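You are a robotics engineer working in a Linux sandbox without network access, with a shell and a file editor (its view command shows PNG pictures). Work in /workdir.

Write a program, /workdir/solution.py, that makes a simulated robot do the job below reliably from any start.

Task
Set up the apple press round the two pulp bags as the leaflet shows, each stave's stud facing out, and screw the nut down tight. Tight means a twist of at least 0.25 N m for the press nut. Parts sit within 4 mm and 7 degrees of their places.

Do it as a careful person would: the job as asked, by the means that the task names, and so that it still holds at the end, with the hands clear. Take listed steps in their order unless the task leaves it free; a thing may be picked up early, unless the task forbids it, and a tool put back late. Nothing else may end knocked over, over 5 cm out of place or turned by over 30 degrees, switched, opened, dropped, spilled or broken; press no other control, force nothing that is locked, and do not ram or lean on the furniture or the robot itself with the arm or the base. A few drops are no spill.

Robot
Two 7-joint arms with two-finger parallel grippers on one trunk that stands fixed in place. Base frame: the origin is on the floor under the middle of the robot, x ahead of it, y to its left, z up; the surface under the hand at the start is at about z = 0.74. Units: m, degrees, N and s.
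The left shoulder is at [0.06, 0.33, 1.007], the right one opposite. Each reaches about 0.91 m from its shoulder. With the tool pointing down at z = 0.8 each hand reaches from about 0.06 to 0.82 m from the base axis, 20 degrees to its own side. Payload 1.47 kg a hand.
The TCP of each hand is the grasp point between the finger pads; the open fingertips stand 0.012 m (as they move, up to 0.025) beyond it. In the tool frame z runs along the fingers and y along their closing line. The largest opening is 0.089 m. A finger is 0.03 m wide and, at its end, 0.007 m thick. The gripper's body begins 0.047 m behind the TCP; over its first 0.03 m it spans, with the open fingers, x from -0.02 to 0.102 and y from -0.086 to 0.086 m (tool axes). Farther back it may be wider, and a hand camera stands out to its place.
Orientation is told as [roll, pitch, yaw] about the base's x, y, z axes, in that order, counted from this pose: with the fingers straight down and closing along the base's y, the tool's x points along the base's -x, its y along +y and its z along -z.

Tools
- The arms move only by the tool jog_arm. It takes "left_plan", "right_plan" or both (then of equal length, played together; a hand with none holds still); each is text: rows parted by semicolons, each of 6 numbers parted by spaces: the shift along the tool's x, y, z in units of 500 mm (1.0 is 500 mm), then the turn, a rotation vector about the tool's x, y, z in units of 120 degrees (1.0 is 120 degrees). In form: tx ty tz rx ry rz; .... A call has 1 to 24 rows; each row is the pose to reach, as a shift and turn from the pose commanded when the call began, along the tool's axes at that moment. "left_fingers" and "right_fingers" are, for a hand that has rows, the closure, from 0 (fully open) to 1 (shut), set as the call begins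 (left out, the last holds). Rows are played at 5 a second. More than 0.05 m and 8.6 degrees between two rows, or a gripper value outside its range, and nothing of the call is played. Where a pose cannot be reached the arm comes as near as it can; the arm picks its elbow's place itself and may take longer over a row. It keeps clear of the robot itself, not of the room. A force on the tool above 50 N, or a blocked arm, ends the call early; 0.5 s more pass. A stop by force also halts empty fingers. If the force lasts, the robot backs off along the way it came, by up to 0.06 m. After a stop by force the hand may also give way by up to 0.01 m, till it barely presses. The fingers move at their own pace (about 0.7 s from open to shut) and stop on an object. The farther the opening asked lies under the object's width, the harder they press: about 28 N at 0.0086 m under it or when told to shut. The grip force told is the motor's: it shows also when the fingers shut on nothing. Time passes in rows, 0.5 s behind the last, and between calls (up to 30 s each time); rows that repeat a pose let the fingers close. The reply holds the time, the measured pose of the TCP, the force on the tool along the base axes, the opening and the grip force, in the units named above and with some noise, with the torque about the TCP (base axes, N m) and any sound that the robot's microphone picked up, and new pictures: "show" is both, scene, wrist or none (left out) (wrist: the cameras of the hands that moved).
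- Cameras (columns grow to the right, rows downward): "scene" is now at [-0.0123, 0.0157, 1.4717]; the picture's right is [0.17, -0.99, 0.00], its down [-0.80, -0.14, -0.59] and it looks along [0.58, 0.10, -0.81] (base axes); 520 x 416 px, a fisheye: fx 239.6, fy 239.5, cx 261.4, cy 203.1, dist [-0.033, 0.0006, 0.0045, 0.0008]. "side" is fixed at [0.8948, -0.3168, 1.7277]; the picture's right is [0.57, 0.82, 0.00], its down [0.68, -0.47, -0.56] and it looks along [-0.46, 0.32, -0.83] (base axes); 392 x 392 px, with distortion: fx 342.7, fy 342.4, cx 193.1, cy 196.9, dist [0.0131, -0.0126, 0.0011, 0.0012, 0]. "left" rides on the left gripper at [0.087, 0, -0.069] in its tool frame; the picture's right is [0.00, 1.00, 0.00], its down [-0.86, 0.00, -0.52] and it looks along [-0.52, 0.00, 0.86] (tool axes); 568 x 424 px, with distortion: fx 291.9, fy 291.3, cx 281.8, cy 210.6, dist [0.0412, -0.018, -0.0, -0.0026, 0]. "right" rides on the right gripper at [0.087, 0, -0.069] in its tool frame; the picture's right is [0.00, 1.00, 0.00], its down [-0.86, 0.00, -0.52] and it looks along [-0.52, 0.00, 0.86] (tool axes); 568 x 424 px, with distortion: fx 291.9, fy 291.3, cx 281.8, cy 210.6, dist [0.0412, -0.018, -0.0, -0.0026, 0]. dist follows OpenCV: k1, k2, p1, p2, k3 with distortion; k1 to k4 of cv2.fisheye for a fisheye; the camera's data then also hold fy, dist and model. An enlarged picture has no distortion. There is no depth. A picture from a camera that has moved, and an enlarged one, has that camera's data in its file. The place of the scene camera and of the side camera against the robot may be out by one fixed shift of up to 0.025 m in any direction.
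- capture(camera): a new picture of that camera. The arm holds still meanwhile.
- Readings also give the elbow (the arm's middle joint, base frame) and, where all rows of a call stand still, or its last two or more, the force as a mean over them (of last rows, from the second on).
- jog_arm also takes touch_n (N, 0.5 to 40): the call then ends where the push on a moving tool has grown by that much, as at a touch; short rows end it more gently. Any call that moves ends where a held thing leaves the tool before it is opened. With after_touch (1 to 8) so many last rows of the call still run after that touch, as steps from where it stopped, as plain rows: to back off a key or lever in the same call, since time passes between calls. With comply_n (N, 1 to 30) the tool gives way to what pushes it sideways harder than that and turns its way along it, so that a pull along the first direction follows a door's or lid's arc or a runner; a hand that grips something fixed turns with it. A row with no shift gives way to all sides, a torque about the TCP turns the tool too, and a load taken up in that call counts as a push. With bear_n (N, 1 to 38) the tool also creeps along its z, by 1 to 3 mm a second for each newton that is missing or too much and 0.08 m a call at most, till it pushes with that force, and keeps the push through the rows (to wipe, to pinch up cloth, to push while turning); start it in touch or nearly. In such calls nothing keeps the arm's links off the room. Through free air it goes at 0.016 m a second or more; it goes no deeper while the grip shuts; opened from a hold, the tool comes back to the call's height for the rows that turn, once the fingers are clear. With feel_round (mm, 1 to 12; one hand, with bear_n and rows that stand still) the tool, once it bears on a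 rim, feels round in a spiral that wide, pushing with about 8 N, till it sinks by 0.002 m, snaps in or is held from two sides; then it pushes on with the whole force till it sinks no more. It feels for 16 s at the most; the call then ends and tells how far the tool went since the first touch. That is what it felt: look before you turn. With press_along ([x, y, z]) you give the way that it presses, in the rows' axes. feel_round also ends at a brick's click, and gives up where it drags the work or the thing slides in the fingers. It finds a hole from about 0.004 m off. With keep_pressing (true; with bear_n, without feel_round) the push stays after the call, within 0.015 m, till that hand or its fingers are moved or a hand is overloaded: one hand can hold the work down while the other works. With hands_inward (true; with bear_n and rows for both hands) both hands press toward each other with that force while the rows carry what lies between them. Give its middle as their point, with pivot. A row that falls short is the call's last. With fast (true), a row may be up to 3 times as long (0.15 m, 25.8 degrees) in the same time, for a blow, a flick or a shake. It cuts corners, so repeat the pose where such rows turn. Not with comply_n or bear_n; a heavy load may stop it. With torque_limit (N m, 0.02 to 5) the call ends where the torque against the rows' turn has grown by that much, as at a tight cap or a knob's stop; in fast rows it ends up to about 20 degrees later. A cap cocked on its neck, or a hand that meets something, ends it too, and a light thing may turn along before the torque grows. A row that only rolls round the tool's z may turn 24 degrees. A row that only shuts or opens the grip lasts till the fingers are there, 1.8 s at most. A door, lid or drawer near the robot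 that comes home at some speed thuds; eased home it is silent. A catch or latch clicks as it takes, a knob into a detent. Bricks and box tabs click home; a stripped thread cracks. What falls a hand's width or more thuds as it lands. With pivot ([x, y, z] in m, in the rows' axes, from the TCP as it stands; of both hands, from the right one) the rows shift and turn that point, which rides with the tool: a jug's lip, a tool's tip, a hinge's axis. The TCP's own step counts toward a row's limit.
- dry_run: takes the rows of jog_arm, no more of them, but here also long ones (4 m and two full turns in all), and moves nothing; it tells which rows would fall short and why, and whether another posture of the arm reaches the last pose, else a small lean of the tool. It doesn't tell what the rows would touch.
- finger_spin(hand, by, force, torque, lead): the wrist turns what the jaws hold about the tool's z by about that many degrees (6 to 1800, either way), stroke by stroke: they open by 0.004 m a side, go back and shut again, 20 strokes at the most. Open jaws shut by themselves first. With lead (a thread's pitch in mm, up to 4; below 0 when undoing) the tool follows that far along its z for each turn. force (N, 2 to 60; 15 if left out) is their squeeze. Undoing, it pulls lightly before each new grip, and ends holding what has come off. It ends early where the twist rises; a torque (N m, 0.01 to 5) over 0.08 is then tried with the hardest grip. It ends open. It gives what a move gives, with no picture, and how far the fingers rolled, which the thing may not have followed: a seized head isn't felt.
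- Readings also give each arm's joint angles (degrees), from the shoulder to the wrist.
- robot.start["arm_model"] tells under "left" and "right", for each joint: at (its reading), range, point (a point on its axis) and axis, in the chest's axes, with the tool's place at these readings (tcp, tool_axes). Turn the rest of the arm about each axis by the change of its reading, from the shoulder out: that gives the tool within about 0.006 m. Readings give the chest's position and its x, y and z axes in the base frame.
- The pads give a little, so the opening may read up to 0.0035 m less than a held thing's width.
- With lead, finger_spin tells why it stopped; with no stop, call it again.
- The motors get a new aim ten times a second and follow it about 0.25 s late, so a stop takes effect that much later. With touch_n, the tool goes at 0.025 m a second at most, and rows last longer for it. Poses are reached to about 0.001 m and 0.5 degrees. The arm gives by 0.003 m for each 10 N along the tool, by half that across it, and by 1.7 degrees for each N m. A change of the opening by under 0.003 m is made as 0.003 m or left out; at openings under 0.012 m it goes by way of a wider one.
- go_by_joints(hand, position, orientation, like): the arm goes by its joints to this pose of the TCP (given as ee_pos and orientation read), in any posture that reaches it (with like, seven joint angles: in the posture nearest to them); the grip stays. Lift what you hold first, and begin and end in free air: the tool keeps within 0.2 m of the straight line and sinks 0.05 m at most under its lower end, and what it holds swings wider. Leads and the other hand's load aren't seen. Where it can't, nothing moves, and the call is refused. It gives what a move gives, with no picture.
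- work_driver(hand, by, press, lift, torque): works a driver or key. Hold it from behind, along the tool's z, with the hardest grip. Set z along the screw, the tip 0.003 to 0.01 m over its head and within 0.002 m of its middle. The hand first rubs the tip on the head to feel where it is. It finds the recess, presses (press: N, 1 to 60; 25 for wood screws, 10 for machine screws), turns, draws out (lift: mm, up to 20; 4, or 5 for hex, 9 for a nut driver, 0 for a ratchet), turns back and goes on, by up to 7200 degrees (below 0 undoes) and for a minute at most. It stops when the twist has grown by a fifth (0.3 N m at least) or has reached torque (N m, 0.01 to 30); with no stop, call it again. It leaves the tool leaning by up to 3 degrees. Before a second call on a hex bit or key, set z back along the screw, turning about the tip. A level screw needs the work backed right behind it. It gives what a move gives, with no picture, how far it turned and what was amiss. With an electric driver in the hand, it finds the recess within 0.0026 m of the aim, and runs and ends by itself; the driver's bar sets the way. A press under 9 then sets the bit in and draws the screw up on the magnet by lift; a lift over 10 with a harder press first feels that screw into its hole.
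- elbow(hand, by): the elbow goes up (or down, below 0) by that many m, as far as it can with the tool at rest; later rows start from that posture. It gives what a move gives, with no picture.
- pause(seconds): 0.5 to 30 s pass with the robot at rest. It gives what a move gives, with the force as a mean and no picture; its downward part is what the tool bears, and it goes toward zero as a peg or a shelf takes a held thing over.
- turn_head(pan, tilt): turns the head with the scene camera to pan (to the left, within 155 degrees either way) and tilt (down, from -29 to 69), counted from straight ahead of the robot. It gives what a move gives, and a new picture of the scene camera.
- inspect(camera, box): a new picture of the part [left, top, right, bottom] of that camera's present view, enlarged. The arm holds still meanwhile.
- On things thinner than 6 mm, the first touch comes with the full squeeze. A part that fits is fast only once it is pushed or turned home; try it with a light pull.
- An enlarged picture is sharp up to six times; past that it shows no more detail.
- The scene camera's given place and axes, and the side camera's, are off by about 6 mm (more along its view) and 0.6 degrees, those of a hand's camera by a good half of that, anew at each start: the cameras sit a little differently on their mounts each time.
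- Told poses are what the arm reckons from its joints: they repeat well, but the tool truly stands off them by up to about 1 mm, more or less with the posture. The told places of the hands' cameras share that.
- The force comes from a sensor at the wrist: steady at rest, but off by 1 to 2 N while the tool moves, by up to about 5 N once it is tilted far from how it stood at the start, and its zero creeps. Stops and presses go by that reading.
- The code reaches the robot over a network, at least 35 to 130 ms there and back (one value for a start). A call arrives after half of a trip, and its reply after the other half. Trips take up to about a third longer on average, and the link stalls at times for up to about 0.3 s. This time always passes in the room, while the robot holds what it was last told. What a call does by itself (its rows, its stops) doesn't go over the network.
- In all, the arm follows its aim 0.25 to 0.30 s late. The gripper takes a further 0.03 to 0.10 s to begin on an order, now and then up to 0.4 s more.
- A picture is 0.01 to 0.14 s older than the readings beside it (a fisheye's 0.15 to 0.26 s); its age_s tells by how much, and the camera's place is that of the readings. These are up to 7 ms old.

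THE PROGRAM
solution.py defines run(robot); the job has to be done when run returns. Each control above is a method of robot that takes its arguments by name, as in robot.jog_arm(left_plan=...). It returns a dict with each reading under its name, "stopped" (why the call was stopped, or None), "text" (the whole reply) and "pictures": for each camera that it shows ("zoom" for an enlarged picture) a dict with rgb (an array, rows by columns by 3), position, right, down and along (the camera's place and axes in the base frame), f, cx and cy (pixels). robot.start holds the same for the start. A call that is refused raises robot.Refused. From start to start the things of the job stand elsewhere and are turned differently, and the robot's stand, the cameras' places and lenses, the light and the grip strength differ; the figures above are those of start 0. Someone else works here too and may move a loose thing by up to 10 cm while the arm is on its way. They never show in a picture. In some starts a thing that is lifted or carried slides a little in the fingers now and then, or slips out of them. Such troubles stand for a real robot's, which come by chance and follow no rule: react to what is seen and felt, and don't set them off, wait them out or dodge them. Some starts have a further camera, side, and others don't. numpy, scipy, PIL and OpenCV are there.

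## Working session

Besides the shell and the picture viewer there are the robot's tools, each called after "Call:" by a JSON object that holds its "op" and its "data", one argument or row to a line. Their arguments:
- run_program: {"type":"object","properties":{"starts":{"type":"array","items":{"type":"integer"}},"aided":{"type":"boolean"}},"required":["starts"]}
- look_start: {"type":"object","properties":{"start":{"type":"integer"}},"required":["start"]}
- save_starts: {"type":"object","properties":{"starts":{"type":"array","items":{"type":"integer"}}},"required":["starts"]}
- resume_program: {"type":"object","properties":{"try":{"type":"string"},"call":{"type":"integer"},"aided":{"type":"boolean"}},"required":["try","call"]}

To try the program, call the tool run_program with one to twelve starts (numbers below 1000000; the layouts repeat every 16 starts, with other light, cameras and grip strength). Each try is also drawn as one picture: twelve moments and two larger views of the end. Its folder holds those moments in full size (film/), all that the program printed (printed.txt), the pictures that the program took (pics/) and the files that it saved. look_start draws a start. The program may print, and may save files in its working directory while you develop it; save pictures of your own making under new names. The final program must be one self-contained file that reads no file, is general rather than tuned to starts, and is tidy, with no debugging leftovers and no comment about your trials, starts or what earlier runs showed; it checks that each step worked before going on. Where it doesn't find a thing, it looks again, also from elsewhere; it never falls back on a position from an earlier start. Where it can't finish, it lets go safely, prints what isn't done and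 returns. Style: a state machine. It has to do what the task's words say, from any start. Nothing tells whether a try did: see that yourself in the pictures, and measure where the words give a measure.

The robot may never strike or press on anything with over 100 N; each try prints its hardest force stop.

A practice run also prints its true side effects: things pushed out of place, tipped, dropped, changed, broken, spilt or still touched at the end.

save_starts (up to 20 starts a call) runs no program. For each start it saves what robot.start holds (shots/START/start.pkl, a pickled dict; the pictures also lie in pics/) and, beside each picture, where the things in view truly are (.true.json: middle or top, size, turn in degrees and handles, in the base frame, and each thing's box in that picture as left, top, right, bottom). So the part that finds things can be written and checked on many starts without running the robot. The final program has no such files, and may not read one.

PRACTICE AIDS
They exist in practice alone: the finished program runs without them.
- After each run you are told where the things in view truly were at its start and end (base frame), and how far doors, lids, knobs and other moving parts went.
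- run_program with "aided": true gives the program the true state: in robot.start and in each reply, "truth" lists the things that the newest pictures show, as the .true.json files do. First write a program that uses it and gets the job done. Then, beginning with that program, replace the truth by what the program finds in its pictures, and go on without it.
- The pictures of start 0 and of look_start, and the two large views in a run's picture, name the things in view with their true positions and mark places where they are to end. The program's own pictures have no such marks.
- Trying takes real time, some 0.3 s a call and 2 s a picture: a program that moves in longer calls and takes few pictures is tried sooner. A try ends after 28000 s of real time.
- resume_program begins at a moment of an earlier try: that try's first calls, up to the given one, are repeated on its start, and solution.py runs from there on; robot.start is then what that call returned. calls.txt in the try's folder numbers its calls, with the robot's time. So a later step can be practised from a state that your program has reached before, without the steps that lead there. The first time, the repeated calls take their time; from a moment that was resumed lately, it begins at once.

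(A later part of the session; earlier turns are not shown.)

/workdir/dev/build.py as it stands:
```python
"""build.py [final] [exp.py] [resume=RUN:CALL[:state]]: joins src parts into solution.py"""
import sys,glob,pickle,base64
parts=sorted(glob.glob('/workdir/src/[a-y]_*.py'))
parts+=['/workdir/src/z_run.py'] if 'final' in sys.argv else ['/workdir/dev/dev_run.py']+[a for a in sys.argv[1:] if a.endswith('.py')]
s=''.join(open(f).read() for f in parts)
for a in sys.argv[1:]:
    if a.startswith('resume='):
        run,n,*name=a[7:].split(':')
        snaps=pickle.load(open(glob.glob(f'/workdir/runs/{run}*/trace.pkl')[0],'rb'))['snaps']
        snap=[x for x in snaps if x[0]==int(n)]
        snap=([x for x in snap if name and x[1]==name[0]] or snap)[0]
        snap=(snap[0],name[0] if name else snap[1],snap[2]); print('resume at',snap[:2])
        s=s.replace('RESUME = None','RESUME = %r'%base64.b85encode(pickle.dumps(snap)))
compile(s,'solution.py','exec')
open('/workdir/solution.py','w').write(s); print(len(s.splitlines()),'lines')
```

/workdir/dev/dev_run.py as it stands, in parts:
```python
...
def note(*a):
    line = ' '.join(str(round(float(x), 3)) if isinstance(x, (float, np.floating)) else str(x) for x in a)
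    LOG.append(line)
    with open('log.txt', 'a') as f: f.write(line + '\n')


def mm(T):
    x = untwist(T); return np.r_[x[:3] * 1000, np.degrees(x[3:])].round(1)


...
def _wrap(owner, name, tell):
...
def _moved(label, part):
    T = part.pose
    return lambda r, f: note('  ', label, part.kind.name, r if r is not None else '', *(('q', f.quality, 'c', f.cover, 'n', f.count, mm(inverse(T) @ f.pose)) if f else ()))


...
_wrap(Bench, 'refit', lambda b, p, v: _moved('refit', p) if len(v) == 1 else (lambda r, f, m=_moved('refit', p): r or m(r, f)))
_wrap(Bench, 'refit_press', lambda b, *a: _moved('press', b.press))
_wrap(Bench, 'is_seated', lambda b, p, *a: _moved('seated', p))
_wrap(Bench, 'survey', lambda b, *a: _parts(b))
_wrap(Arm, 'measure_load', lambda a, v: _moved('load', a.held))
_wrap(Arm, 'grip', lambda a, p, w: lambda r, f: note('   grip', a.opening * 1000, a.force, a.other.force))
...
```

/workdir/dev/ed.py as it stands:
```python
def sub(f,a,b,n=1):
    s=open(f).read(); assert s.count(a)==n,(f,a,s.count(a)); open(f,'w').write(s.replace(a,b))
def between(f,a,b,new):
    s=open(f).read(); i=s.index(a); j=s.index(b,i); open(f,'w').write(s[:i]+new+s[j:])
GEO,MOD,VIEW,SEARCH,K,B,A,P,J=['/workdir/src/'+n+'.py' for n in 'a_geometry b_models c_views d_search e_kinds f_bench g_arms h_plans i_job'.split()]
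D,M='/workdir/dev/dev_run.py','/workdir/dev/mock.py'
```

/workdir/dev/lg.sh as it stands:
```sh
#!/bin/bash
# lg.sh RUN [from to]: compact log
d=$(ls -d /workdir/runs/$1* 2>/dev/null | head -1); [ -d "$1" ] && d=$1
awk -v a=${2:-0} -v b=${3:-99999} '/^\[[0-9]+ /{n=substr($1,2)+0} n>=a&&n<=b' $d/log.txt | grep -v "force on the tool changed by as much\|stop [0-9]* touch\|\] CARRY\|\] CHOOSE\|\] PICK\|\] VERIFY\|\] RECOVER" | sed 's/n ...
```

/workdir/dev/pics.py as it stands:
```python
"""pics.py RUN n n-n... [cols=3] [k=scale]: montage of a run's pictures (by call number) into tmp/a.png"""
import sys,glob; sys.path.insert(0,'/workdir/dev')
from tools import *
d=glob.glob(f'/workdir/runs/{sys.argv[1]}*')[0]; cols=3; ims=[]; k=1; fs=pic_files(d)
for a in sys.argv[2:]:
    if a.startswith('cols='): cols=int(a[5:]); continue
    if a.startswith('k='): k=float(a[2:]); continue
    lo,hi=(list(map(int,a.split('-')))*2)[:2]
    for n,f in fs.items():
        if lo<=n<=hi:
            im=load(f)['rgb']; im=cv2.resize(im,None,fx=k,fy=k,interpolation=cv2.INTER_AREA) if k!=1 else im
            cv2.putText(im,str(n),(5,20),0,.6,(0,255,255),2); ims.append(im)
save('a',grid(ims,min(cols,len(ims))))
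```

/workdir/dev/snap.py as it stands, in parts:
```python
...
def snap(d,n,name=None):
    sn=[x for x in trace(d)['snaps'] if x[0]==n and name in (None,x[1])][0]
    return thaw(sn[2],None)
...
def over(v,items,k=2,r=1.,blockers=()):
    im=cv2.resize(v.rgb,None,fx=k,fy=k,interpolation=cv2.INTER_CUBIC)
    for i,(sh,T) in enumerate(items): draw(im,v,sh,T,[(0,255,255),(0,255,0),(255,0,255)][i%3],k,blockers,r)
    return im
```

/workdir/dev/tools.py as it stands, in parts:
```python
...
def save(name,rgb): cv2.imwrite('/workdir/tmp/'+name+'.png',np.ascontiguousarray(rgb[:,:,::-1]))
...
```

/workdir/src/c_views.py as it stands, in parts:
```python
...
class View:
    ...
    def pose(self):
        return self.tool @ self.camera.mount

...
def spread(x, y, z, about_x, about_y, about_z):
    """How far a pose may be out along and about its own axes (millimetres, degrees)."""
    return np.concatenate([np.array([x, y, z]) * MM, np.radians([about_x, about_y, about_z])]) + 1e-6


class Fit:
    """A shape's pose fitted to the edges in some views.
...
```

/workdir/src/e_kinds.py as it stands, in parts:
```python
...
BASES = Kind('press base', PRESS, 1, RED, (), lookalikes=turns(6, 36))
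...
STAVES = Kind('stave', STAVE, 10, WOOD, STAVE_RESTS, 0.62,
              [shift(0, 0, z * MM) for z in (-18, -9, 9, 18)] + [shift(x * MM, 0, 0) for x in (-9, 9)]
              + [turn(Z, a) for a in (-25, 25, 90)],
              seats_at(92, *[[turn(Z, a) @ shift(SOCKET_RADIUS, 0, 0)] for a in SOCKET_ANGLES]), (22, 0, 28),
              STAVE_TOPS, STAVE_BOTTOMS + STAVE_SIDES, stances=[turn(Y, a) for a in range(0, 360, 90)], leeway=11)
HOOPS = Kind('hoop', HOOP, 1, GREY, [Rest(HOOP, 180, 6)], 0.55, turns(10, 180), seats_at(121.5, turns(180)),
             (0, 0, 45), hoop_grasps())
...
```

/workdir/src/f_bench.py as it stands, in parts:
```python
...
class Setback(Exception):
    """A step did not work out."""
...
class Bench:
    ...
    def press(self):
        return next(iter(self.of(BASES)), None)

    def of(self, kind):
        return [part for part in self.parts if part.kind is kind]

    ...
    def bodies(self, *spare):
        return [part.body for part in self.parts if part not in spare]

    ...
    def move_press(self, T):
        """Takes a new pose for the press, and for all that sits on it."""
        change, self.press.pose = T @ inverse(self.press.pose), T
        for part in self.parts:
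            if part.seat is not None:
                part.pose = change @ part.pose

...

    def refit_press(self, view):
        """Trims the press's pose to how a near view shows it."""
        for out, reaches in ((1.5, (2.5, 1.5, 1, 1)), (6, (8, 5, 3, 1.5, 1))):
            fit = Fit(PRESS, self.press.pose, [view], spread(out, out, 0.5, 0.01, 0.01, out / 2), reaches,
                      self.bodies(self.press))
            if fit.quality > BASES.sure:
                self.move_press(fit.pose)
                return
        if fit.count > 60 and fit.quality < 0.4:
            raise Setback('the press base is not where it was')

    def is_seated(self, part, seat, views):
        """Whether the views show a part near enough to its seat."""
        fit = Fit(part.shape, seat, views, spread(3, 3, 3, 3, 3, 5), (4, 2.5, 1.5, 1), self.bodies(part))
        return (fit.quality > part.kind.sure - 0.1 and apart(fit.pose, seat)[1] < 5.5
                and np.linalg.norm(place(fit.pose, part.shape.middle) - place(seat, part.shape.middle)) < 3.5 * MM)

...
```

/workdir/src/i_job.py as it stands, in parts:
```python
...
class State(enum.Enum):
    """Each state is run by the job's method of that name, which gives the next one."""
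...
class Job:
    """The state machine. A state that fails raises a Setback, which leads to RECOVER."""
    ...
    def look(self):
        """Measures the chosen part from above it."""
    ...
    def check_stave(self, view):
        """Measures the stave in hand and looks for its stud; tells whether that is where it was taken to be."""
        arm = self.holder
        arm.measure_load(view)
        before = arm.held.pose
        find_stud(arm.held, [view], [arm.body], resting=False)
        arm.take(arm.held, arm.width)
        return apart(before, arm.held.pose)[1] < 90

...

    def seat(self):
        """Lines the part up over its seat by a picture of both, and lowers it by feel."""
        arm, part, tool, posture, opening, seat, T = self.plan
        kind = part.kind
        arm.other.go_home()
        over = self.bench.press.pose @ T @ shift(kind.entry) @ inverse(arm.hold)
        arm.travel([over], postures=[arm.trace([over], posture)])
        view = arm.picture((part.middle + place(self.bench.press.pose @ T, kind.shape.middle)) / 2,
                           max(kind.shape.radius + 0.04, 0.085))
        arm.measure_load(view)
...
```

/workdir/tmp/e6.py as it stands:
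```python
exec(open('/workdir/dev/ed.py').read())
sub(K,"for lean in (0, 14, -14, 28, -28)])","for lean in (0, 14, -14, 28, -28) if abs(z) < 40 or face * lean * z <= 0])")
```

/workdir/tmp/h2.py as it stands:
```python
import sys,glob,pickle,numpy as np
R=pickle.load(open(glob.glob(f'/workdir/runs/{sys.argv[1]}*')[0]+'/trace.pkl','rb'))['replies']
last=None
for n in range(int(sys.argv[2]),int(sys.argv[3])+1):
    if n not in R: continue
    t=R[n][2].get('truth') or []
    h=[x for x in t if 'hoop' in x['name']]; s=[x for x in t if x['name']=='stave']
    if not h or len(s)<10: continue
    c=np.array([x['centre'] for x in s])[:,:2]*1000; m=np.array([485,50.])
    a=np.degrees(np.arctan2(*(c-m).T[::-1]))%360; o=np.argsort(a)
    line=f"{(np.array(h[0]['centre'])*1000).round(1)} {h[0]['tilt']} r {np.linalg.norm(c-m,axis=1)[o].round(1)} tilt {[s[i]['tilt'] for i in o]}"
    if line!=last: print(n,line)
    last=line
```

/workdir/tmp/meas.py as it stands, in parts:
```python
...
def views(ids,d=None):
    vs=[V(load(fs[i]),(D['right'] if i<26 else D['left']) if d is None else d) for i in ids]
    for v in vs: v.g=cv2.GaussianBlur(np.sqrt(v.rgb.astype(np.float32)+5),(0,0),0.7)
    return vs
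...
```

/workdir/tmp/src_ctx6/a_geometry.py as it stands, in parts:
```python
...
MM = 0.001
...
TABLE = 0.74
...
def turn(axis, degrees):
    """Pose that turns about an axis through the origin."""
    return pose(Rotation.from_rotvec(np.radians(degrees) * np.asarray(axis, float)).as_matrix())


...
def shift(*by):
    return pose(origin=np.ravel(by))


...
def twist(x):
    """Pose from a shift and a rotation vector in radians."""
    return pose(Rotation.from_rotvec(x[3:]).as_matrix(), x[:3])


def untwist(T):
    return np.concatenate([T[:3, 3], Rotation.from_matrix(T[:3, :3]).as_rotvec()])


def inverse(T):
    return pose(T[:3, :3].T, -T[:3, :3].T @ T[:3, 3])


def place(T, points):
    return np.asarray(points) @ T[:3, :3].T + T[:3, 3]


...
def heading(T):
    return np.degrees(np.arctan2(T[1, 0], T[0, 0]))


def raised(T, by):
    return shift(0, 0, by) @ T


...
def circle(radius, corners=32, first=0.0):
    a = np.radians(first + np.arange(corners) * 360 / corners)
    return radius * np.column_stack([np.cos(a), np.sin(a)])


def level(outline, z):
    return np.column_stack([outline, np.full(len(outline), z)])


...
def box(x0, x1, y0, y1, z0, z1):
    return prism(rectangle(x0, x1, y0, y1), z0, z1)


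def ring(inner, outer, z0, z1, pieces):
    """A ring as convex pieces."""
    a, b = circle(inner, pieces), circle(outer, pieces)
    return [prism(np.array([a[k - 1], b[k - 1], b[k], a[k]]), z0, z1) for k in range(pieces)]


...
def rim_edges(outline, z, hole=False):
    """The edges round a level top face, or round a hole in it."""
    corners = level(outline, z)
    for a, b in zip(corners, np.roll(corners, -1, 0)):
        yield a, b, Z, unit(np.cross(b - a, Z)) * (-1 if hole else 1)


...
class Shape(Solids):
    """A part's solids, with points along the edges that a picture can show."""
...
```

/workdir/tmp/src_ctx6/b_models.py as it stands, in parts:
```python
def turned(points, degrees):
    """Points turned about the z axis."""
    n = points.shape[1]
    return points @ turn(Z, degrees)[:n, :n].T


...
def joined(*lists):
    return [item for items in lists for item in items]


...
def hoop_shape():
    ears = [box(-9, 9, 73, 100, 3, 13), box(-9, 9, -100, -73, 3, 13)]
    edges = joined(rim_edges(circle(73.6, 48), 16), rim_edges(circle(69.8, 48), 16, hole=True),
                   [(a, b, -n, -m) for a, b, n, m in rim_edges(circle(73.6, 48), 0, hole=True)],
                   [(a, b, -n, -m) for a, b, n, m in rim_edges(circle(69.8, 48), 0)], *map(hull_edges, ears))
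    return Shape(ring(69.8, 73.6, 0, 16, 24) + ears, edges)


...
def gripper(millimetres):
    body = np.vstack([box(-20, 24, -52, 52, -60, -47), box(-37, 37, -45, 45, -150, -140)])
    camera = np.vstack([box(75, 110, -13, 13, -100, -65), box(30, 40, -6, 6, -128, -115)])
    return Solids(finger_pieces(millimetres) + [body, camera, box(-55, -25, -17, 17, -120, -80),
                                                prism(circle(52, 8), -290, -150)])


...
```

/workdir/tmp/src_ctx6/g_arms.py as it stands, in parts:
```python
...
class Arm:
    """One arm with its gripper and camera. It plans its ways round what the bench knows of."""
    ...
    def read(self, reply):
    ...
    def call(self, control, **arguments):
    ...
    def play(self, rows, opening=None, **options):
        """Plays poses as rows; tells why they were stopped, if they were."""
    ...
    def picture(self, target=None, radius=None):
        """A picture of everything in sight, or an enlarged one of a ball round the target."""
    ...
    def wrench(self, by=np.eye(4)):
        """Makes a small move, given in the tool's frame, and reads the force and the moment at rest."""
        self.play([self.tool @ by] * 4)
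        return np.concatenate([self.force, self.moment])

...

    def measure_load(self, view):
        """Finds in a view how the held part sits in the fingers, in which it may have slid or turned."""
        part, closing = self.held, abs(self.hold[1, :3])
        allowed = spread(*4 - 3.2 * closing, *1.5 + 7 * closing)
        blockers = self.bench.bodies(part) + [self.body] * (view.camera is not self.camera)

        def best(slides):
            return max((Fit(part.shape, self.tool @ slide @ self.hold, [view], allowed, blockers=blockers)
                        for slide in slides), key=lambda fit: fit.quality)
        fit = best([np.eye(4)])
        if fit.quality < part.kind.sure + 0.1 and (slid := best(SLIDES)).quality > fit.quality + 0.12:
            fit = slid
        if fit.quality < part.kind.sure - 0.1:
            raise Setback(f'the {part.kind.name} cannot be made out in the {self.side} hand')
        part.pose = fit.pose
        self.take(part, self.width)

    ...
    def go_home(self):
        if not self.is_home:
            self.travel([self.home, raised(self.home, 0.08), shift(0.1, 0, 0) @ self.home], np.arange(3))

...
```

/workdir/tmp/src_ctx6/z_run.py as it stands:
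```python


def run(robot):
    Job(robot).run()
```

```bash
cd /workdir; cat > tmp/e.py <<'E'
exec(open('dev/ed.py').read())
sub(A,'''    def measure_load(self, view):
        """Finds in a view how the held part sits in the fingers, in which it may have slid or turned."""''','''    def measure_load(self, *views):
        """Finds how the held part sits in the fingers, in which it may have slid or turned."""''')
sub(A,'''        blockers = self.bench.bodies(part) + [self.body] * (view.camera is not self.camera)
''','''        blockers = self.bench.bodies(part) + [self.body] * (views[-1].camera is not self.camera)
''')
sub(A,'''Fit(part.shape, self.tool @ slide @ self.hold, [view], allowed, blockers=blockers)''','''Fit(part.shape, self.tool @ slide @ self.hold, views, allowed, blockers=blockers, play=0.15)''')
between(B,'    def refit_press','    def is_seated','''    def press_as_shown(self, view, hands=()):
        """The press's pose as a near view shows it."""
        for out, reaches in ((1.5, (2.5, 1.5, 1, 1)), (6, (8, 5, 3, 1.5, 1))):
            fit = Fit(PRESS, self.press.pose, [view], spread(out, out, 0.5, 0.01, 0.01, out / 2), reaches,
                      self.bodies(self.press) + list(hands))
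            if fit.quality > BASES.sure:
                return fit.pose
        if fit.count > 60 and fit.quality < 0.4:
            raise Setback('the press base is not where it was')
        return self.press.pose

''')
sub(J,'''        arm.measure_load(view)
        self.bench.refit_press(view)
''','''        arm.measure_load(view)
        self.bench.move_press(self.bench.press_as_shown(view))
        if kind is HOOPS:
            arm.measure_load(view, self.side_view(arm))
''')
sub(J,'''    def seat(self):
''','''    def side_view(self, arm):
        """The other camera's view of the press and the load over it, shifted to show the press where it is."""
        other, target = arm.other, arm.held.middle - 0.04 * Z
        sights = np.vstack([level(circle(1, 12, heading(arm.tool)), height) for height in (0.7, 1.2)])
        other.look(target, sights, 0.27, 4 * abs(sights @ arm.tool[:3, 0]) + 2 * (sights @ arm.tool[:3, 0] < -0.1))
        view = other.picture(target, 0.11)
        view.tool = self.bench.press.pose @ inverse(self.bench.press_as_shown(view, [arm.body])) @ view.tool
        return view

    def seat(self):
''')
sub(D,"_wrap(Bench, 'refit_press', lambda","_wrap(Bench, 'press_as_shown', lambda")
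sub(D,"_wrap(Arm, 'measure_load', lambda a, v:","_wrap(Arm, 'measure_load', lambda a, *v:")
E
python3 tmp/e.py; cat > exp/hoop.py <<'E'


TRIALS = [(0, 0), (0, 0), (0, -1), (0, 1), (1, 0), (-1, 0), (0, 1.5), (0, -1.5), (1.5, 0), (-1.5, 0), (0, 2), (2, 0), (0, -2), (-2, 0)]
_sv, _verify, _settle, _ml = Job.side_view, Job.verify, Arm.settle, Arm.measure_load


def _truth(arm):
    t = arm.robot.replies[arm.robot.n][2].get('truth') or []
    note('   TRUTH', [(np.round(np.array(x['centre']) * 1000).astype(int).tolist(), x['yaw'], x['tilt']) for x in t if 'hoop' in x['name']],
         'stave tilts', [x['tilt'] for x in t if x['name'] == 'stave'])


def _ml2(self, *views):
    _ml(self, *views)
    if len(views) == 2:
        note('   TRIAL', TRIALS[0], 'hold', mm(self.hold), 'press', self.bench.press.pose[:3, 3] / MM, 'hoop', self.held.pose[:3, 3] / MM)
        self.bench.true_press = self.bench.press.pose
        self.bench.move_press(shift(*np.array(TRIALS[0]) * MM, 0) @ self.bench.press.pose)


def _settle2(self, *a):
    done = _settle(self, *a)
    note('   OFFSET', mm(self.held.pose @ inverse(turn(Z, heading(self.held.pose))) @ inverse(shift(self.bench.true_press[:3, 3])))[3:5], (self.held.pose - self.bench.true_press)[:3, 3] / MM)
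    _truth(self)
    return done


def _verify2(self):
    arm, part = self.plan[:2]
    self.bench.move_press(self.bench.true_press)
    arm.call('pause', seconds=2)
    _truth(arm)
    state = _verify(self)
    TRIALS.pop(0)
    part.seat = None
    return state if TRIALS else State.DONE


Arm.measure_load, Job.verify, Arm.settle = _ml2, _verify2, _settle2
_look = Job.look


def _look2(self):
    for part in self.bench.parts:
        part.pose = twist(untwist(part.pose))
    return _look(self)


Job.look = _look2
STOP_AFTER = lambda job, name: job.setbacks > 2 or name == 'survey'
E
python3 dev/build.py exp/hoop.py resume=014_start0:386
```

```text
resume at (386, 'choose')
2381 lines
```

Call:
{"op": "resume_program", "data": {
  "try": "014_start0",
  "call": 386,
  "aided": true
}}

```text
start 0: the program ran to its end; ended at 830 s after 67 calls; force stops 0; side effects: none; picture: runs/022_start0/film.png
truly, at the start (base frame, m): pulp bag middle [0.353, 0.3, 0.784], turned 92.0 degrees; half plate middle [0.303, 0.46, 0.761], turned -116.0 degrees; pulp bag middle [0.356, 0.218, 0.784], turned -88.0 degrees; half plate middle [0.607, -0.177, 0.761], turned 3.0 degrees; stave middle [0.501, 0.514, 0.746], turned 130.0 degrees; stave middle [0.471, 0.278, 0.746], turned -21.0 degrees; stave middle [0.389, 0.399, 0.746], turned 171.0 degrees; stave middle [0.332, 0.376, 0.75], turned -13.0 degrees; stave middle [0.629, 0.168, 0.746], turned 159.0 degrees; stave middle [0.597, -0.288, 0.746], turned 174.0 degrees; stave middle [0.437, -0.445, 0.746], turned 49.0 degrees; stave middle [0.382, -0.443, 0.746], turned 45.0 degrees; stave middle [0.442, -0.191, 0.759], turned 76.0 degrees; stave middle [0.426, -0.374, 0.748], turned 80.0 degrees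; press hoop middle [0.397, -0.186, 0.748], turned 85.0 degrees; bridge block middle [0.269, 0.107, 0.752], turned -85.0 degrees
truly, at the end (base frame, m): pulp bag middle [0.487, 0.079, 0.816], turned 89.0 degrees; half plate middle [0.303, 0.46, 0.761], turned -116.0 degrees; pulp bag middle [0.486, 0.019, 0.816], turned -90.0 degrees; half plate middle [0.607, -0.177, 0.761], turned 3.0 degrees; stave middle [0.485, 0.115, 0.832], turned -180.0 degrees; stave middle [0.543, 0.069, 0.832], turned 108.0 degrees; stave middle [0.449, 0.001, 0.832], turned -36.0 degrees; stave middle [0.485, -0.015, 0.832], turned 0.0 degrees; stave middle [0.42, 0.072, 0.832], turned -108.0 degrees; stave middle [0.521, 0.099, 0.832], turned 144.0 degrees; stave middle [0.543, 0.031, 0.832], turned 72.0 degrees; stave middle [0.523, -0.001, 0.832], turned 36.0 degrees; stave middle [0.423, 0.029, 0.832], turned -72.0 degrees; stave middle [0.447, 0.103, 0.832], turned -144.0 degrees; press hoop middle [0.483, 0.05, 0.801], turned 92.0 degrees; bridge block middle [0.269, 0.107, 0.752], turned -85.0 degrees
VERIFY: the hoop does not sit right
```

```bash
cd /workdir; W=170 dev/lg.sh 022 | tail -50; python3 tmp/h2.py 022 400 453 | tail -14
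```

```text
 settle 123.596 149.4 [-0.2 -0.2] [0.1 -0.2 -0.9 -0. -0.06 0.04]
 settle 123.596 149.4 [-0.2 -0.2] [0. -0.2 -0.8 -0. -0.07 0.03]
 settle 123.175 148.5 [-0.5 -0.2] [0. 0. 0.4 -0.17 -0.08 0.02]
 settle 123.175 148.5 [-0.5 -0.4] [-0.2 0.1 -0.1 -0.05 0.15 0. ]
 settle 123.075 148.4 [-0.5 -0.4] [-0.1 0. -0.4 -0.01 0.1 -0.01]
 settle 123.075 148.4 [-0.5 -0.4] [0. 0. -0.4 -0.01 0.01 0.01]
 OFFSET [-0.6 -0.4] [-0.99 -1.28 123.49]
 TRUTH [([484, 49, 870], 90.0, 0)] stave tilts [0, 0, 1, 0, 0, 0, 0, 0, 0, 0]
 TRUTH [([484, 49, 870], 90.0, 0)] stave tilts [0, 0, 1, 0, 0, 0, 0, 0, 0, 0]
 seated hoop True q 0.798 n 94 [-0.7 -0.3 0.4 -1.1 0.4 -0.1]
[416 t=774,4] LOOK Pick l hoop at [485 50 869] tip [0 91 26] z [0. 0. -1.] o0.027 way 2
 refit hoop True q 0.777 c 0.522 n 97 [-0.8 -0.8 0.4 -0. 0. -0.2]
 ease [-0.3 0.4 0.6 0.1 -0.1 -0. ] [-0.2 0.1 0.3]
 grip 17.9 [0. 0. 0.8] [-0.1 0.6 0.1]
[422 t=786,4] SEAT Placing l hoop at [484 49 930] tip [484 141 887] z [0. 0. -1.] o0.028 seat 0
 load hoop q 0.633 n 139 [-0. -0.4 0.1 0.9 0.2 0. ]
 press press base [[1. 0. -0. 0.48]
 [-0. 1. -0. 0.05]
 [0. 0. 1. 0.74]
 [0. 0. 0. 1. ]] q 0.73 n 106 [-0.2 -0. 0. -0. 0. -0. ]
 press press base [[1. 0. -0. 0.48]
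 [-0. 1. -0. 0.05]
 [0. 0. 1. 0.74]
 [0. 0. 0. 1. ]] q 0.836 n 282 [0. -0.4 -0.2 -0. -0. -0. ]
 load hoop q 0.665 n 426 [-0.4 0.4 0.6 -1.7 -0.3 -0. ]
 TRIAL (0, 0) hold [91.4 0.2 25.1 126.9 -126.8 -1. ] press [484.71 50.08 739.64] hoop [483.94 50.4 907.09]
 feel False [-0.5 -0.2 -0.2 -0. -0. 0.1] [-0.1 0.5 -2.2] [0.17 0.02 0. ]
 settle 125.772 152.3 [0. 0.] [0.1 0.1 -2.5 0.22 0.01 0. ]
 settle 124.972 151.5 [0. 0.] [0. 0. -2.3 0.24 -0. 0. ]
 settle 124.072 150.6 [0. 0.] [0. 0. -2.6 0.23 -0. 0. ]
 settle 123.249 149.3 [-0.3 0. ] [-0.7 -0.3 -1.1 -0.04 -0.05 -0.05]
 settle 123.149 149.2 [-0.3 0. ] [-0.7 -0.2 -1. -0.06 -0.05 -0.05]
 settle 123.108 149.0 [-0.4 0. ] [-0.8 -0.3 -0.8 -0.09 -0.05 -0.06]
 settle 123.167 148.9 [-0.5 0. ] [-0.6 -0.2 -1. -0.07 -0.05 -0.04]
 settle 122.486 147.9 [-0.7 -0.1] [-0.4 0. -0.8 -0.06 0.02 0. ]
 settle 122.486 147.9 [-0.7 -0.1] [-0.3 -0.1 -0.7 -0.04 0.04 0. ]
 settle 122.486 147.9 [-0.7 -0.1] [-0.3 -0.1 -0.7 -0.04 0.04 0. ]
 settle 122.486 147.9 [-0.7 -0.1] [-0.4 -0.2 -0.8 -0.04 0.03 0. ]
 settle 122.464 147.4 [-1. -0.1] [0.1 -0.2 -0.1 0.03 0.05 0. ]
 settle 122.464 147.4 [-1. -0.1] [0.2 -0.2 -0.1 0.04 0.04 0. ]
 settle 122.464 147.4 [-1. -0.1] [0.1 -0.3 0. 0.05 0.04 0. ]
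 settle 122.464 147.4 [-1. -0.1] [0.1 -0.3 -0.1 0.04 0.03 0. ]
 OFFSET [-1. -0.1] [0.48 -0.11 122.83]
 TRUTH [([486, 50, 870], 90.0, 0)] stave tilts [0, 0, 0, 0, 0, 0, 0, 0, 0, 0]
 TRUTH [([483, 50, 801], 92.0, 0)] stave tilts [0, 5, 5, 0, 4, 5, 5, 2, 0, 0]
 seated hoop False q 0.327 n 91 [1. -0.6 -0.9 -0.3 -0.2 -0.9]
 seated hoop False q 0.272 n 503 [0.5 -0.2 -1.1 -0.1 -1. -0.3]
 SETBACK the hoop does not sit right
[453 t=830,6] SURVEY 
END 453 830.4 5.506
421 [484.  49. 870.] 0 r [65.5 64.4 65.  65.2 66.4 64.5 65.8 65.  64.4 64.2] tilt [0, 0, 0, 0, 1, 0, 1, 0, 0, 0]
422 [485.  49. 930.] 0 r [65.5 64.4 65.  65.  65.5 64.5 65.8 65.  64.4 64.8] tilt [0, 0, 0, 0, 0, 0, 0, 0, 0, 0]
423 [484.  50. 914.] 0 r [65.5 64.4 65.  65.  65.5 64.5 65.8 65.  64.4 64.8] tilt [0, 0, 0, 0, 0, 0, 0, 0, 0, 0]
425 [484.  50. 915.] 0 r [65.5 64.4 65.  65.  65.5 64.5 65.8 65.  64.4 64.8] tilt [0, 0, 0, 0, 0, 0, 0, 0, 0, 0]
427 [485.  49. 913.] 1 r [65.5 64.4 65.  65.  65.5 64.5 65.8 65.  64.4 64.8] tilt [0, 0, 0, 0, 0, 0, 0, 0, 0, 0]
428 [485.  50. 874.] 1 r [65.5 64.4 65.  65.  65.5 64.5 65.8 65.  64.4 64.8] tilt [0, 0, 0, 0, 0, 0, 0, 0, 0, 0]
430 [485.  50. 873.] 1 r [65.5 64.4 65.  65.  65.5 64.5 65.8 65.  64.4 64.8] tilt [0, 0, 0, 0, 0, 0, 0, 0, 0, 0]
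431 [485.  51. 872.] 1 r [65.5 64.4 65.  65.  65.5 64.5 65.8 65.  64.4 64.8] tilt [0, 0, 0, 0, 0, 0, 0, 0, 0, 0]
432 [485.  51. 871.] 1 r [65.5 64.4 65.  65.  65.5 64.5 65.8 65.  64.4 64.8] tilt [0, 0, 0, 0, 0, 0, 0, 0, 0, 0]
433 [486.  50. 871.] 1 r [65.5 64.4 65.  65.  65.5 64.5 65.8 65.  64.4 64.8] tilt [0, 0, 0, 0, 0, 0, 0, 1, 0, 0]
437 [486.  50. 870.] 0 r [65.5 64.4 65.  65.  65.5 64.5 65.8 65.  64.4 64.8] tilt [0, 0, 0, 0, 0, 0, 0, 0, 0, 0]
441 [486.  50. 870.] 0 r [65.5 64.4 65.  65.  65.5 64.5 64.4 65.  64.4 64.8] tilt [0, 0, 0, 0, 0, 0, 0, 0, 0, 0]
445 [483.  50. 801.] 0 r [61.  60.8 65.  65.2 68.6 64.5 60.8 66.  63.6 61. ] tilt [5, 5, 1, 0, 4, 0, 5, 1, 2, 5]
446 [483.  50. 801.] 0 r [61.  60.8 65.  65.2 68.6 65.5 60.8 65.  63.6 61. ] tilt [5, 5, 0, 0, 4, 0, 5, 0, 2, 5]
```

```bash
cd /workdir; python3 - <<'E'
exec(open('dev/ed.py').read())
sub(D,"note('  ', label, part.kind.name, r if r is not None else '',","note('  ', label, part.kind.name, r if isinstance(r, (bool, np.bool_, str)) else '',")
E
cat > exp/stud.py <<'E'


_look = Job.look


def _look2(self):
    for part in self.bench.parts:
        part.pose = twist(untwist(part.pose))
    return _look(self)


def _studs(self, arm, angles):
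    press = self.bench.press.pose
    for a in angles:
        target = place(press @ turn(Z, a), [0.070, 0, 0.121])
        sights = [press[:3, :3] @ turn(Z, a)[:3, :3] @ [r, s, h] for s in (1, -1) for h in (0.02, 0.15, 0.3) for r in (0.1,)]
        try:
            k = arm.look(target, sights, 0.17, np.array([0, 3, 6] * 2))
            arm.picture(target, 0.018)
            note('stud', a, arm.robot.n, sights[k])
        except Setback as e:
            note('no', a, e)


def _verify2(self):
    arm, part = self.plan[:2]
    arm.go_home()
    _studs(self, arm.other, (-54, -126, -162, -18))
    return State.DONE


Job.look, Job.verify = _look2, _verify2
STOP_AFTER = lambda job, name: job.setbacks > 2 or name == 'survey'
E
python3 dev/build.py exp/stud.py resume=014_start0:386
```

```text
resume at (386, 'choose')
2364 lines
```

Call:
{"op": "resume_program", "data": {
  "try": "014_start0",
  "call": 386,
  "aided": true
}}

```text
start 0: the program ran to its end; ended at 769 s after 26 calls; force stops 0; side effects: none; picture: runs/023_start0/film.png
truly, at the start (base frame, m): pulp bag middle [0.353, 0.3, 0.784], turned 92.0 degrees; half plate middle [0.303, 0.46, 0.761], turned -116.0 degrees; pulp bag middle [0.356, 0.218, 0.784], turned -88.0 degrees; half plate middle [0.607, -0.177, 0.761], turned 3.0 degrees; stave middle [0.501, 0.514, 0.746], turned 130.0 degrees; stave middle [0.471, 0.278, 0.746], turned -21.0 degrees; stave middle [0.389, 0.399, 0.746], turned 171.0 degrees; stave middle [0.332, 0.376, 0.75], turned -13.0 degrees; stave middle [0.629, 0.168, 0.746], turned 159.0 degrees; stave middle [0.597, -0.288, 0.746], turned 174.0 degrees; stave middle [0.437, -0.445, 0.746], turned 49.0 degrees; stave middle [0.382, -0.443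, 0.746], turned 45.0 degrees; stave middle [0.442, -0.191, 0.759], turned 76.0 degrees; stave middle [0.426, -0.374, 0.748], turned 80.0 degrees; press hoop middle [0.397, -0.186, 0.748], turned 85.0 degrees; bridge block middle [0.269, 0.107, 0.752], turned -85.0 degrees
truly, at the end (base frame, m): pulp bag middle [0.487, 0.079, 0.816], turned 91.0 degrees; half plate middle [0.303, 0.46, 0.761], turned -116.0 degrees; pulp bag middle [0.486, 0.019, 0.816], turned -90.0 degrees; half plate middle [0.607, -0.177, 0.761], turned 3.0 degrees; stave middle [0.486, 0.115, 0.832], turned -180.0 degrees; stave middle [0.547, 0.071, 0.832], turned 108.0 degrees; stave middle [0.447, -0.003, 0.832], turned -36.0 degrees; stave middle [0.484, -0.015, 0.832], turned 0.0 degrees; stave middle [0.423, 0.071, 0.832], turned -108.0 degrees; stave middle [0.523, 0.102, 0.832], turned 144.0 degrees; stave middle [0.547, 0.031, 0.832], turned 72.0 degrees; stave middle [0.523, -0.002, 0.832], turned 36.0 degrees; stave middle [0.424, 0.029, 0.832], turned -72.0 degrees; stave middle [0.446, 0.102, 0.832], turned -143.0 degrees; press hoop middle [0.486, 0.05, 0.87], turned 90.0 degrees; bridge block middle [0.269, 0.107, 0.752], turned -85.0 degrees
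```

```bash
cd /workdir; W=170 dev/lg.sh 023 | tail -30; python3 dev/pics.py 023 395-412 cols=3
```

```text
[386 t=727,1] LOOK Pick l hoop at [397 -186 748] tip [0 91 26] z [-0. 0. -1.] o0.027 way 2
 refit hoop True q 0.713 c 0.61 n 170 [-0.1 -0.1 -0.5 0. -0. -0.2]
 ease [0.2 -0.4 -0.2 0.1 -0. -0.2] [0.3 0. 0.6]
 grip 17.9 [0. -0.1 0.4] [-0.4 0.7 0.6]
[393 t=738,2] SEAT Placing l hoop at [398 -186 868] tip [485 141 888] z [0. 0. -1.] o0.028 seat 0
 load hoop q 0.644 n 140 [0.2 -0.4 -0.4 1. -0.4 -0.1]
 press press base q 0.731 n 105 [-0.1 0.1 0. -0. -0. 0.1]
 press press base q 0.824 n 270 [-0.1 -1.4 -0.2 -0. -0. -0.1]
 load hoop q 0.667 n 423 [0.1 0.5 0.8 -1.8 -0.1 0.1]
 feel False [-0.1 -0.2 -0.2 -0.2 -0.1 0.1] [0.1 0.6 -2.4] [0.15 0.05 0.01]
 settle 125.209 152.8 [0.2 0.1] [-0.1 -0.1 -2.6 0.25 -0.03 -0.01]
 settle 124.309 151.9 [0.2 0.1] [-0.3 -0.2 -2.6 0.28 -0.06 -0.01]
 settle 123.783 150.9 [-0.1 0. ] [-0.5 -0.5 -1.2 0.14 -0.11 -0.02]
 settle 123.682 150.8 [-0.1 -0.5] [-0.5 -0.7 -0.7 0.01 -0.07 -0.02]
 settle 123.582 150.7 [-0.1 -0.5] [-0.4 -0.7 -0.6 -0. -0.06 -0.02]
 settle 123.582 150.7 [-0.1 -0.4] [-0.4 -0.7 -0.6 0.01 -0.05 -0.01]
 settle 123.482 150.6 [-0.1 -0.4] [-0.4 -0.7 -0.3 -0.02 -0.03 -0.02]
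no -54 the right arm has no clear way
no -126 the right arm has no clear way
no -162 the right arm has no clear way
no -18 the right arm has no clear way
END 412 769.4 3.408
```

View /workdir/tmp/a.png

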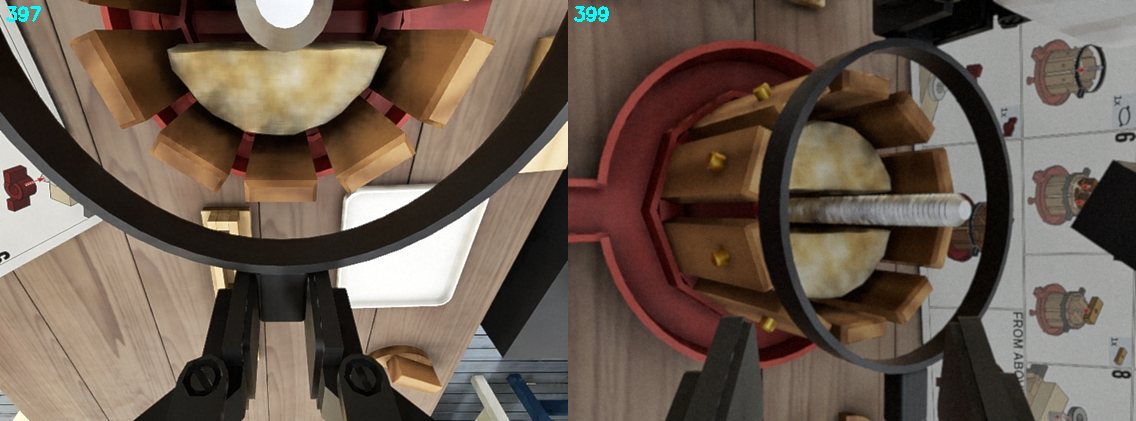

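```bash
cd /workdir; cat > tmp/h4.py <<'E'
exec(open('/workdir/dev/snap.py').read())
from scipy.optimize import minimize
def hs(ri,ro,h):
    ears = [box(-9, 9, 73, 100, 3, 13), box(-9, 9, -100, -73, 3, 13)]
    edges = joined(rim_edges(circle(ro, 96), h), rim_edges(circle(ri, 96), h, hole=True),
                   [(a, b, -n, -m) for a, b, n, m in rim_edges(circle(ro, 96), 0, hole=True)],
                   [(a, b, -n, -m) for a, b, n, m in rim_edges(circle(ri, 96), 0)], *map(hull_edges, ears))
    return Shape(ring(ri, ro, 0, h, 24) + ears, edges)
job=snap('023',393,'seat'); arm=job.arms[0]; h=arm.held
v1,v2=view('023',397,job),view('023',399,job)
job.bench.move_press(job.bench.press_as_shown(v1))
v2.tool=job.bench.press.pose@inverse(job.bench.press_as_shown(v2))@v2.tool
T0=v1.tool@arm.hold
print(mm(arm.hold))
bl=[(gripper(18),v1.tool)]
for ri,ro,hh in [(69.8,73.6,16),(70,73,16),(70.5,73.5,16),(71,74,16),(71,73.5,16),(70,74,16),(70.5,74,16),(71.5,74.5,16),(70.5,73.5,15),(70.5,73.5,17)]:
    S=hs(ri,ro,hh)
    for vs in ([v1],[v2],[v1,v2]):
        f=Fit(S,T0,vs,spread(.8,4,4,8,1.5,1.5),blockers=bl if vs[-1] is v2 else (),play=.15)
        print((ri,ro,hh) if len(vs)==1 and vs[0] is v1 else '',round(f.quality,2),mm(inverse(T0)@f.pose),end=' | ')
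    print()
f=Fit(HOOP,T0,[v1,v2],spread(.8,4,4,8,1.5,1.5),blockers=bl,play=.15)
st=[p.body for p in job.bench.of(STAVES)]
from PIL import Image
Image.fromarray(np.vstack([over(v1,[(HOOP,f.pose)],2)[100:700],over(v2,[(HOOP,f.pose)],2)[50:800]])).save('tmp/a.png')
E
python3 tmp/h4.py
```

```text
   press press base  q 0.731 c 0.0 n 105 [-0.1  0.1  0.  -0.  -0.   0.1]
   press press base  q 0.81 c 0.0 n 276 [-0.1 -1.4 -0.2 -0.  -0.  -0.1]
[  91.1    0.3   26.1  127.3 -127.    -0.1]
(69.8, 73.6, 16) 0.64 [ 0.1 -0.5 -0.4  1.  -0.4 -0.1] |  0.69 [ 0.4  0.1  0.4 -0.9 -0.5 -0.6] |  0.72 [ 0.4  0.5 -0.3 -0.3 -0.   0.2] | 
(70, 73, 16) 0.69 [ 0.2 -0.8 -0.1  1.1 -0.3 -0.2] |  0.69 [-0.   0.3  0.6 -0.7 -0.6 -0.3] |  0.69 [-0.1  0.2  0.5 -0.7 -0.5 -0.2] | 
(70.5, 73.5, 16) 0.71 [ 0.1 -1.2 -0.6  1.7 -0.3 -0. ] |  0.68 [ 0.3  0.4  0.6 -0.3 -0.2 -0.1] |  0.67 [ 0.6  0.3  0.1 -0.4 -0.5  0.2] | 
(71, 74, 16) 0.74 [ 0.1 -1.7 -1.2  2.3 -0.4  0.2] |  0.63 [ 0.6  0.4  0.4 -0.2  0.2 -0.1] |  0.68 [ 0.9  0.  -0.6 -0.3  0.5  0.6] | 
(71, 73.5, 16) 0.68 [ 0.2 -1.1 -0.1  1.3 -0.3 -0.2] |  0.65 [ 0.5  0.4  0.  -0.3 -0.3  0.1] |  0.66 [ 0.4  0.4  0.  -0.4 -0.2  0.1] | 
(70, 74, 16) 0.62 [ 0.1 -0.4 -1.   1.3 -0.4 -0. ] |  0.65 [ 0.5  0.   0.3 -1.  -0.1 -0.8] |  0.66 [ 0.6  0.5 -0.5 -0.4  0.2  0.4] | 
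(70.5, 74, 16) 0.67 [ 0.1 -1.6 -0.7  1.8 -0.4  0.1] |  0.68 [ 0.9 -0.  -0.3 -0.8 -0.  -0.4] |  0.68 [ 0.7 -0.  -0.3 -0.6  0.3  0.4] | 
(71.5, 74.5, 16) 0.77 [ 0.1 -1.9 -2.1  3.  -0.4  0.2] |  0.57 [ 0.7  0.1  0.4 -0.2  0.6 -0.1] |  0.66 [ 1.1 -0.4 -0.9 -0.1  0.7  0.7] | 
(70.5, 73.5, 15) 0.86 [ 0.1 -0.5  0.8  0.4 -0.4 -0.1] |  0.82 [ 0.4  0.4  0.5 -0.3 -0.1 -0.1] |  0.84 [ 0.4  0.4  0.6 -0.2 -0.1  0.1] | 
(70.5, 73.5, 17) 0.52 [ 0.1 -0.2  0.9  0.1 -0.3 -0.1] |  0.67 [ 0.1  0.4  0.7 -0.3 -0.2 -0. ] |  0.62 [ 0.2  0.4  0.7 -0.3 -0.3 -0. ] | 
```

View /workdir/tmp/a.png

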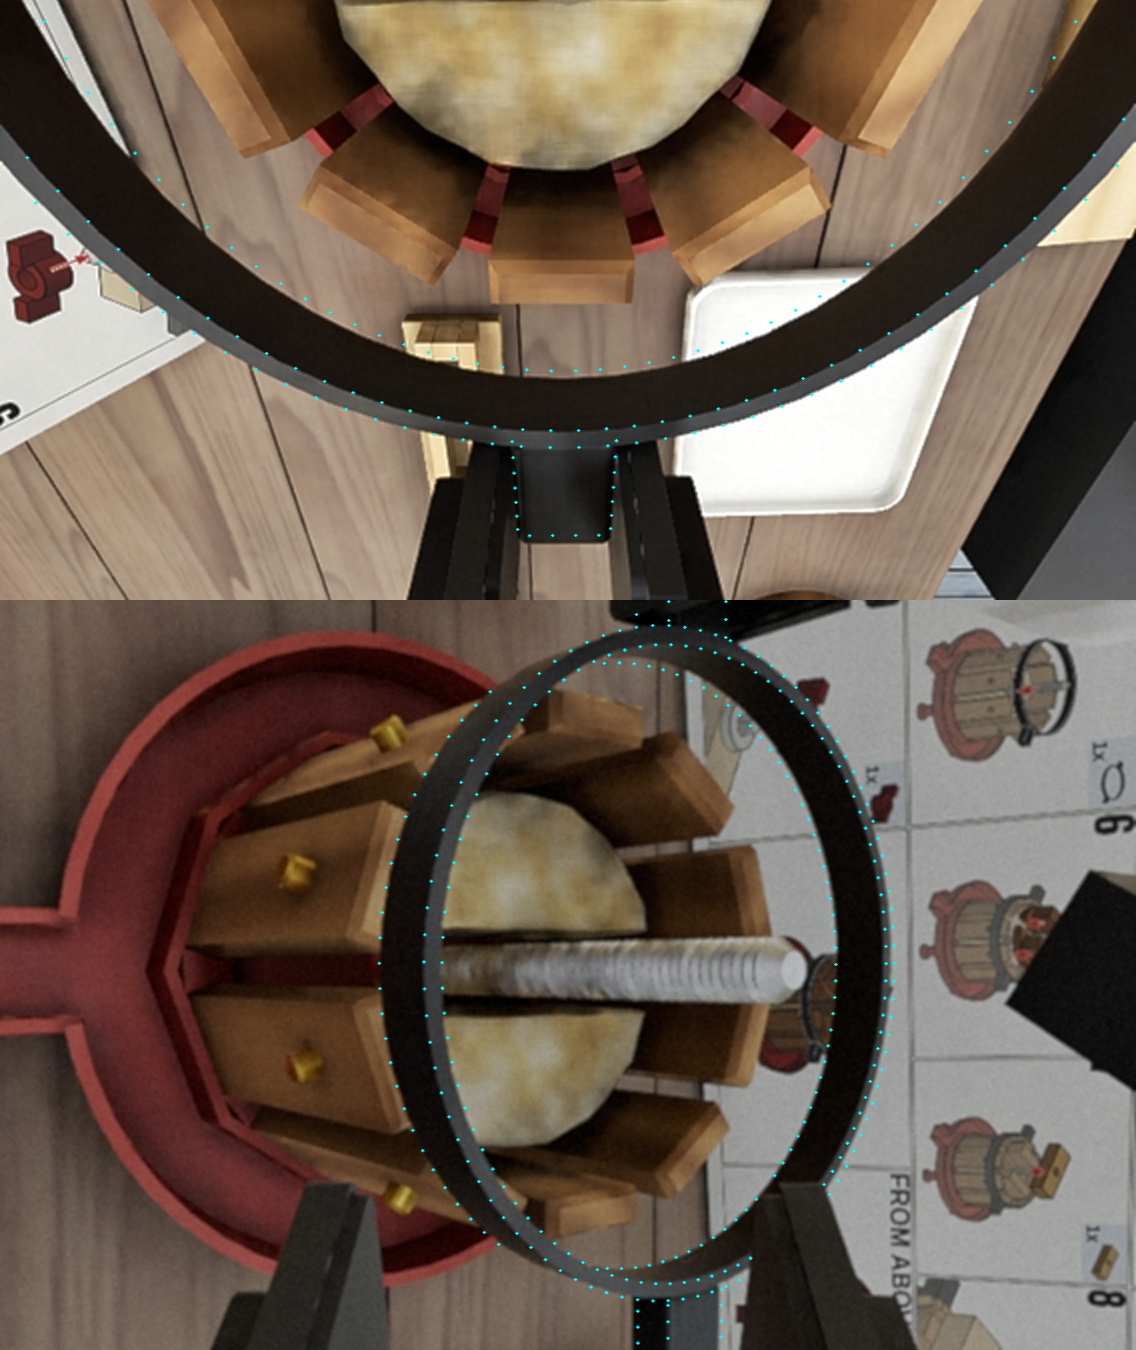

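```bash
cd /workdir; cat > tmp/h5.py <<'E'
exec(open('/workdir/dev/snap.py').read())
def hs(p):
    rit,rot,rib,rob,zt,zib,ear,e0,e1=p
    ears = [box(-9, 9, 73, ear, e0, e1), box(-9, 9, -ear, -73, e0, e1)]
    edges = joined(rim_edges(circle(rot, 96), zt), rim_edges(circle(rit, 96), zt, hole=True),
                   [(a, b, -n, -m) for a, b, n, m in rim_edges(circle(rob, 96), 0, hole=True)],
                   [(a, b, -n, -m) for a, b, n, m in rim_edges(circle(rib, 96), zib)], *map(hull_edges, ears))
    return Shape(ring(max(rit,rib)+.2, min(rot,rob), .3, zt-.3, 24) + ears, edges)
sets=[]
for run,s,a,b in (('023',393,397,399),('022',422,424,426)):
    job=snap(run,s,'seat'); arm=job.arms[0]; h=arm.held
    v1,v2=view(run,a,job),view(run,b,job)
    job.bench.move_press(job.bench.press_as_shown(v1))
    v2.tool=job.bench.press.pose@inverse(job.bench.press_as_shown(v2))@v2.tool
    sets.append((v1.tool@arm.hold,[v1,v2],spread(.8,4,4,8,1.5,1.5),[(gripper(18),v1.tool)]))
job=snap('023',386,'look'); h=job.bench.of(HOOPS)[0]
sets.append((shift(0,0,TABLE-h.pose[2,3])@h.pose,[view('023',389,job)],spread(3,3,.3,.1,.1,3),[]))
def score(p,tell=False):
    S=hs(p); fs=[Fit(S,T,vs,sp,(3,2,1.5,1,1),blockers=bl,play=.15) for T,vs,sp,bl in sets]
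    if tell: print([(round(f.quality,3),mm(inverse(s[0])@f.pose)) for f,s in zip(fs,sets)])
    return sum(f.quality for f in fs)
p=np.array([70.5,73.5,70.5,73.5,15,0,100,3,13.]); best=score(p,1)
for step in (.6,.3,.3,.15):
    for i in range(len(p)):
        for sg in (1,-1):
            while True:
                q=p.copy(); q[i]+=sg*step; s=score(q)
                if s>best+.001: p,best=q,s
                else: break
    print(step,p,best)
score(p,1)
E
python3 tmp/h5.py | grep -v "press press"
```

```text
[(np.float64(0.84), array([ 0.4,  0.4,  0.6, -0.2, -0.1,  0.1])), (np.float64(0.843), array([-0. ,  0.3,  1.1, -0.2,  0.1,  0.1])), (np.float64(0.804), array([-0.1,  0.2,  0. ,  0. , -0. , -0.2]))]
0.6 [ 69.9  73.5  70.5  73.5  15.    0.  100.6   1.8  13. ] 2.728452696430124
0.3 [ 69.9  73.5  70.5  73.8  15.    0.  100.6   1.8  13. ] 2.7314516875727484
0.3 [ 69.9  73.5  70.5  73.8  15.    0.  100.6   1.8  13. ] 2.7314516875727484
0.15 [ 69.9   73.5   70.65  73.65  15.15   0.15 100.6    1.8   13.  ] 2.7472461241760726
[(np.float64(0.93), array([ 0.4,  0.5,  0.5, -0.3, -0.1,  0.1])), (np.float64(0.934), array([-0.1,  0.4,  0.9, -0.3,  0.1,  0.1])), (np.float64(0.883), array([-0.1,  0.1,  0. ,  0. , -0. , -0.3]))]
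```

```bash
cd /workdir; python3 - <<'E'
exec(open('dev/ed.py').read())
between(MOD,'def hoop_shape','def tray_shape','''def hoop_shape():
    ears = [box(-9, 9, 73, 100.5, 2, 13), box(-9, 9, -100.5, -73, 2, 13)]
    edges = joined(rim_edges(circle(73.6, 96), 15.1), rim_edges(circle(70, 96), 15.1, hole=True),
                   [(a, b, -n, -m) for a, b, n, m in rim_edges(circle(73.6, 96), 0, hole=True)],
                   [(a, b, -n, -m) for a, b, n, m in rim_edges(circle(70.6, 96), 0)], *map(hull_edges, ears))
    return Shape(ring(70.6, 73.6, 0, 15.1, 24) + ears, edges)


''')
E
cat > exp/hoop2.py <<'E'


_look = Job.look


def _look2(self):
    for part in self.bench.parts:
        part.pose = twist(untwist(part.pose))
    return _look(self)


def _truth(arm):
    t = arm.robot.replies[arm.robot.n][2].get('truth') or []
    h = [x for x in t if 'hoop' in x['name']]; s = [x for x in t if x['name'] == 'stave']
    if not h or len(s) < 10: return ''
    c = np.array([x['centre'] for x in s])[:, :2] * 1000; m = np.array([485, 50.])
    o = np.argsort(np.degrees(np.arctan2(*(c - m).T[::-1])) % 360)
    return f"{(np.array(h[0]['centre']) * 1000).round()} {h[0]['tilt']} {''.join(str(s[i]['tilt']) for i in o)}"


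def _settle2(self, weight, depth):
    top, press = self.tool, self.bench.press.pose
    goal = shift(*(press - self.held.pose)[:2, 3], 0) @ top
    for off, most in (((0, 0), 8), ((0, 1), 5), ((0, -1), 5), ((1, 0), 5), ((-1, 0), 5), ((0, 2), 5), ((2, 0), 5), ((0, -2), 5), ((-2, 0), 5), ((3, 0), 5)):
        for _ in range(2):
            self.play([shift(*np.array(off) * MM, 0) @ goal] * 3)
        zero = self.wrench()
        note('OFF', off)
        for k in range(12):
            w = self.wrench(shift(0, 0, (1.5 if k == 0 else 0.7) * MM)) - zero
            if w[2] > 0.4: note('    push', (self.held.pose - press)[:3, 3] / MM, w, _truth(self))
            if w[2] > most: break
        self.play([raised(self.tool, 0.005)] * 3)
        note('    up', _truth(self))
    raise Setback('end')


Job.look, Arm.settle = _look2, _settle2
STOP_AFTER = lambda job, name: name == 'recover'
E
python3 dev/build.py exp/hoop2.py resume=014_start0:386
```

```text
resume at (386, 'choose')
2370 lines
```

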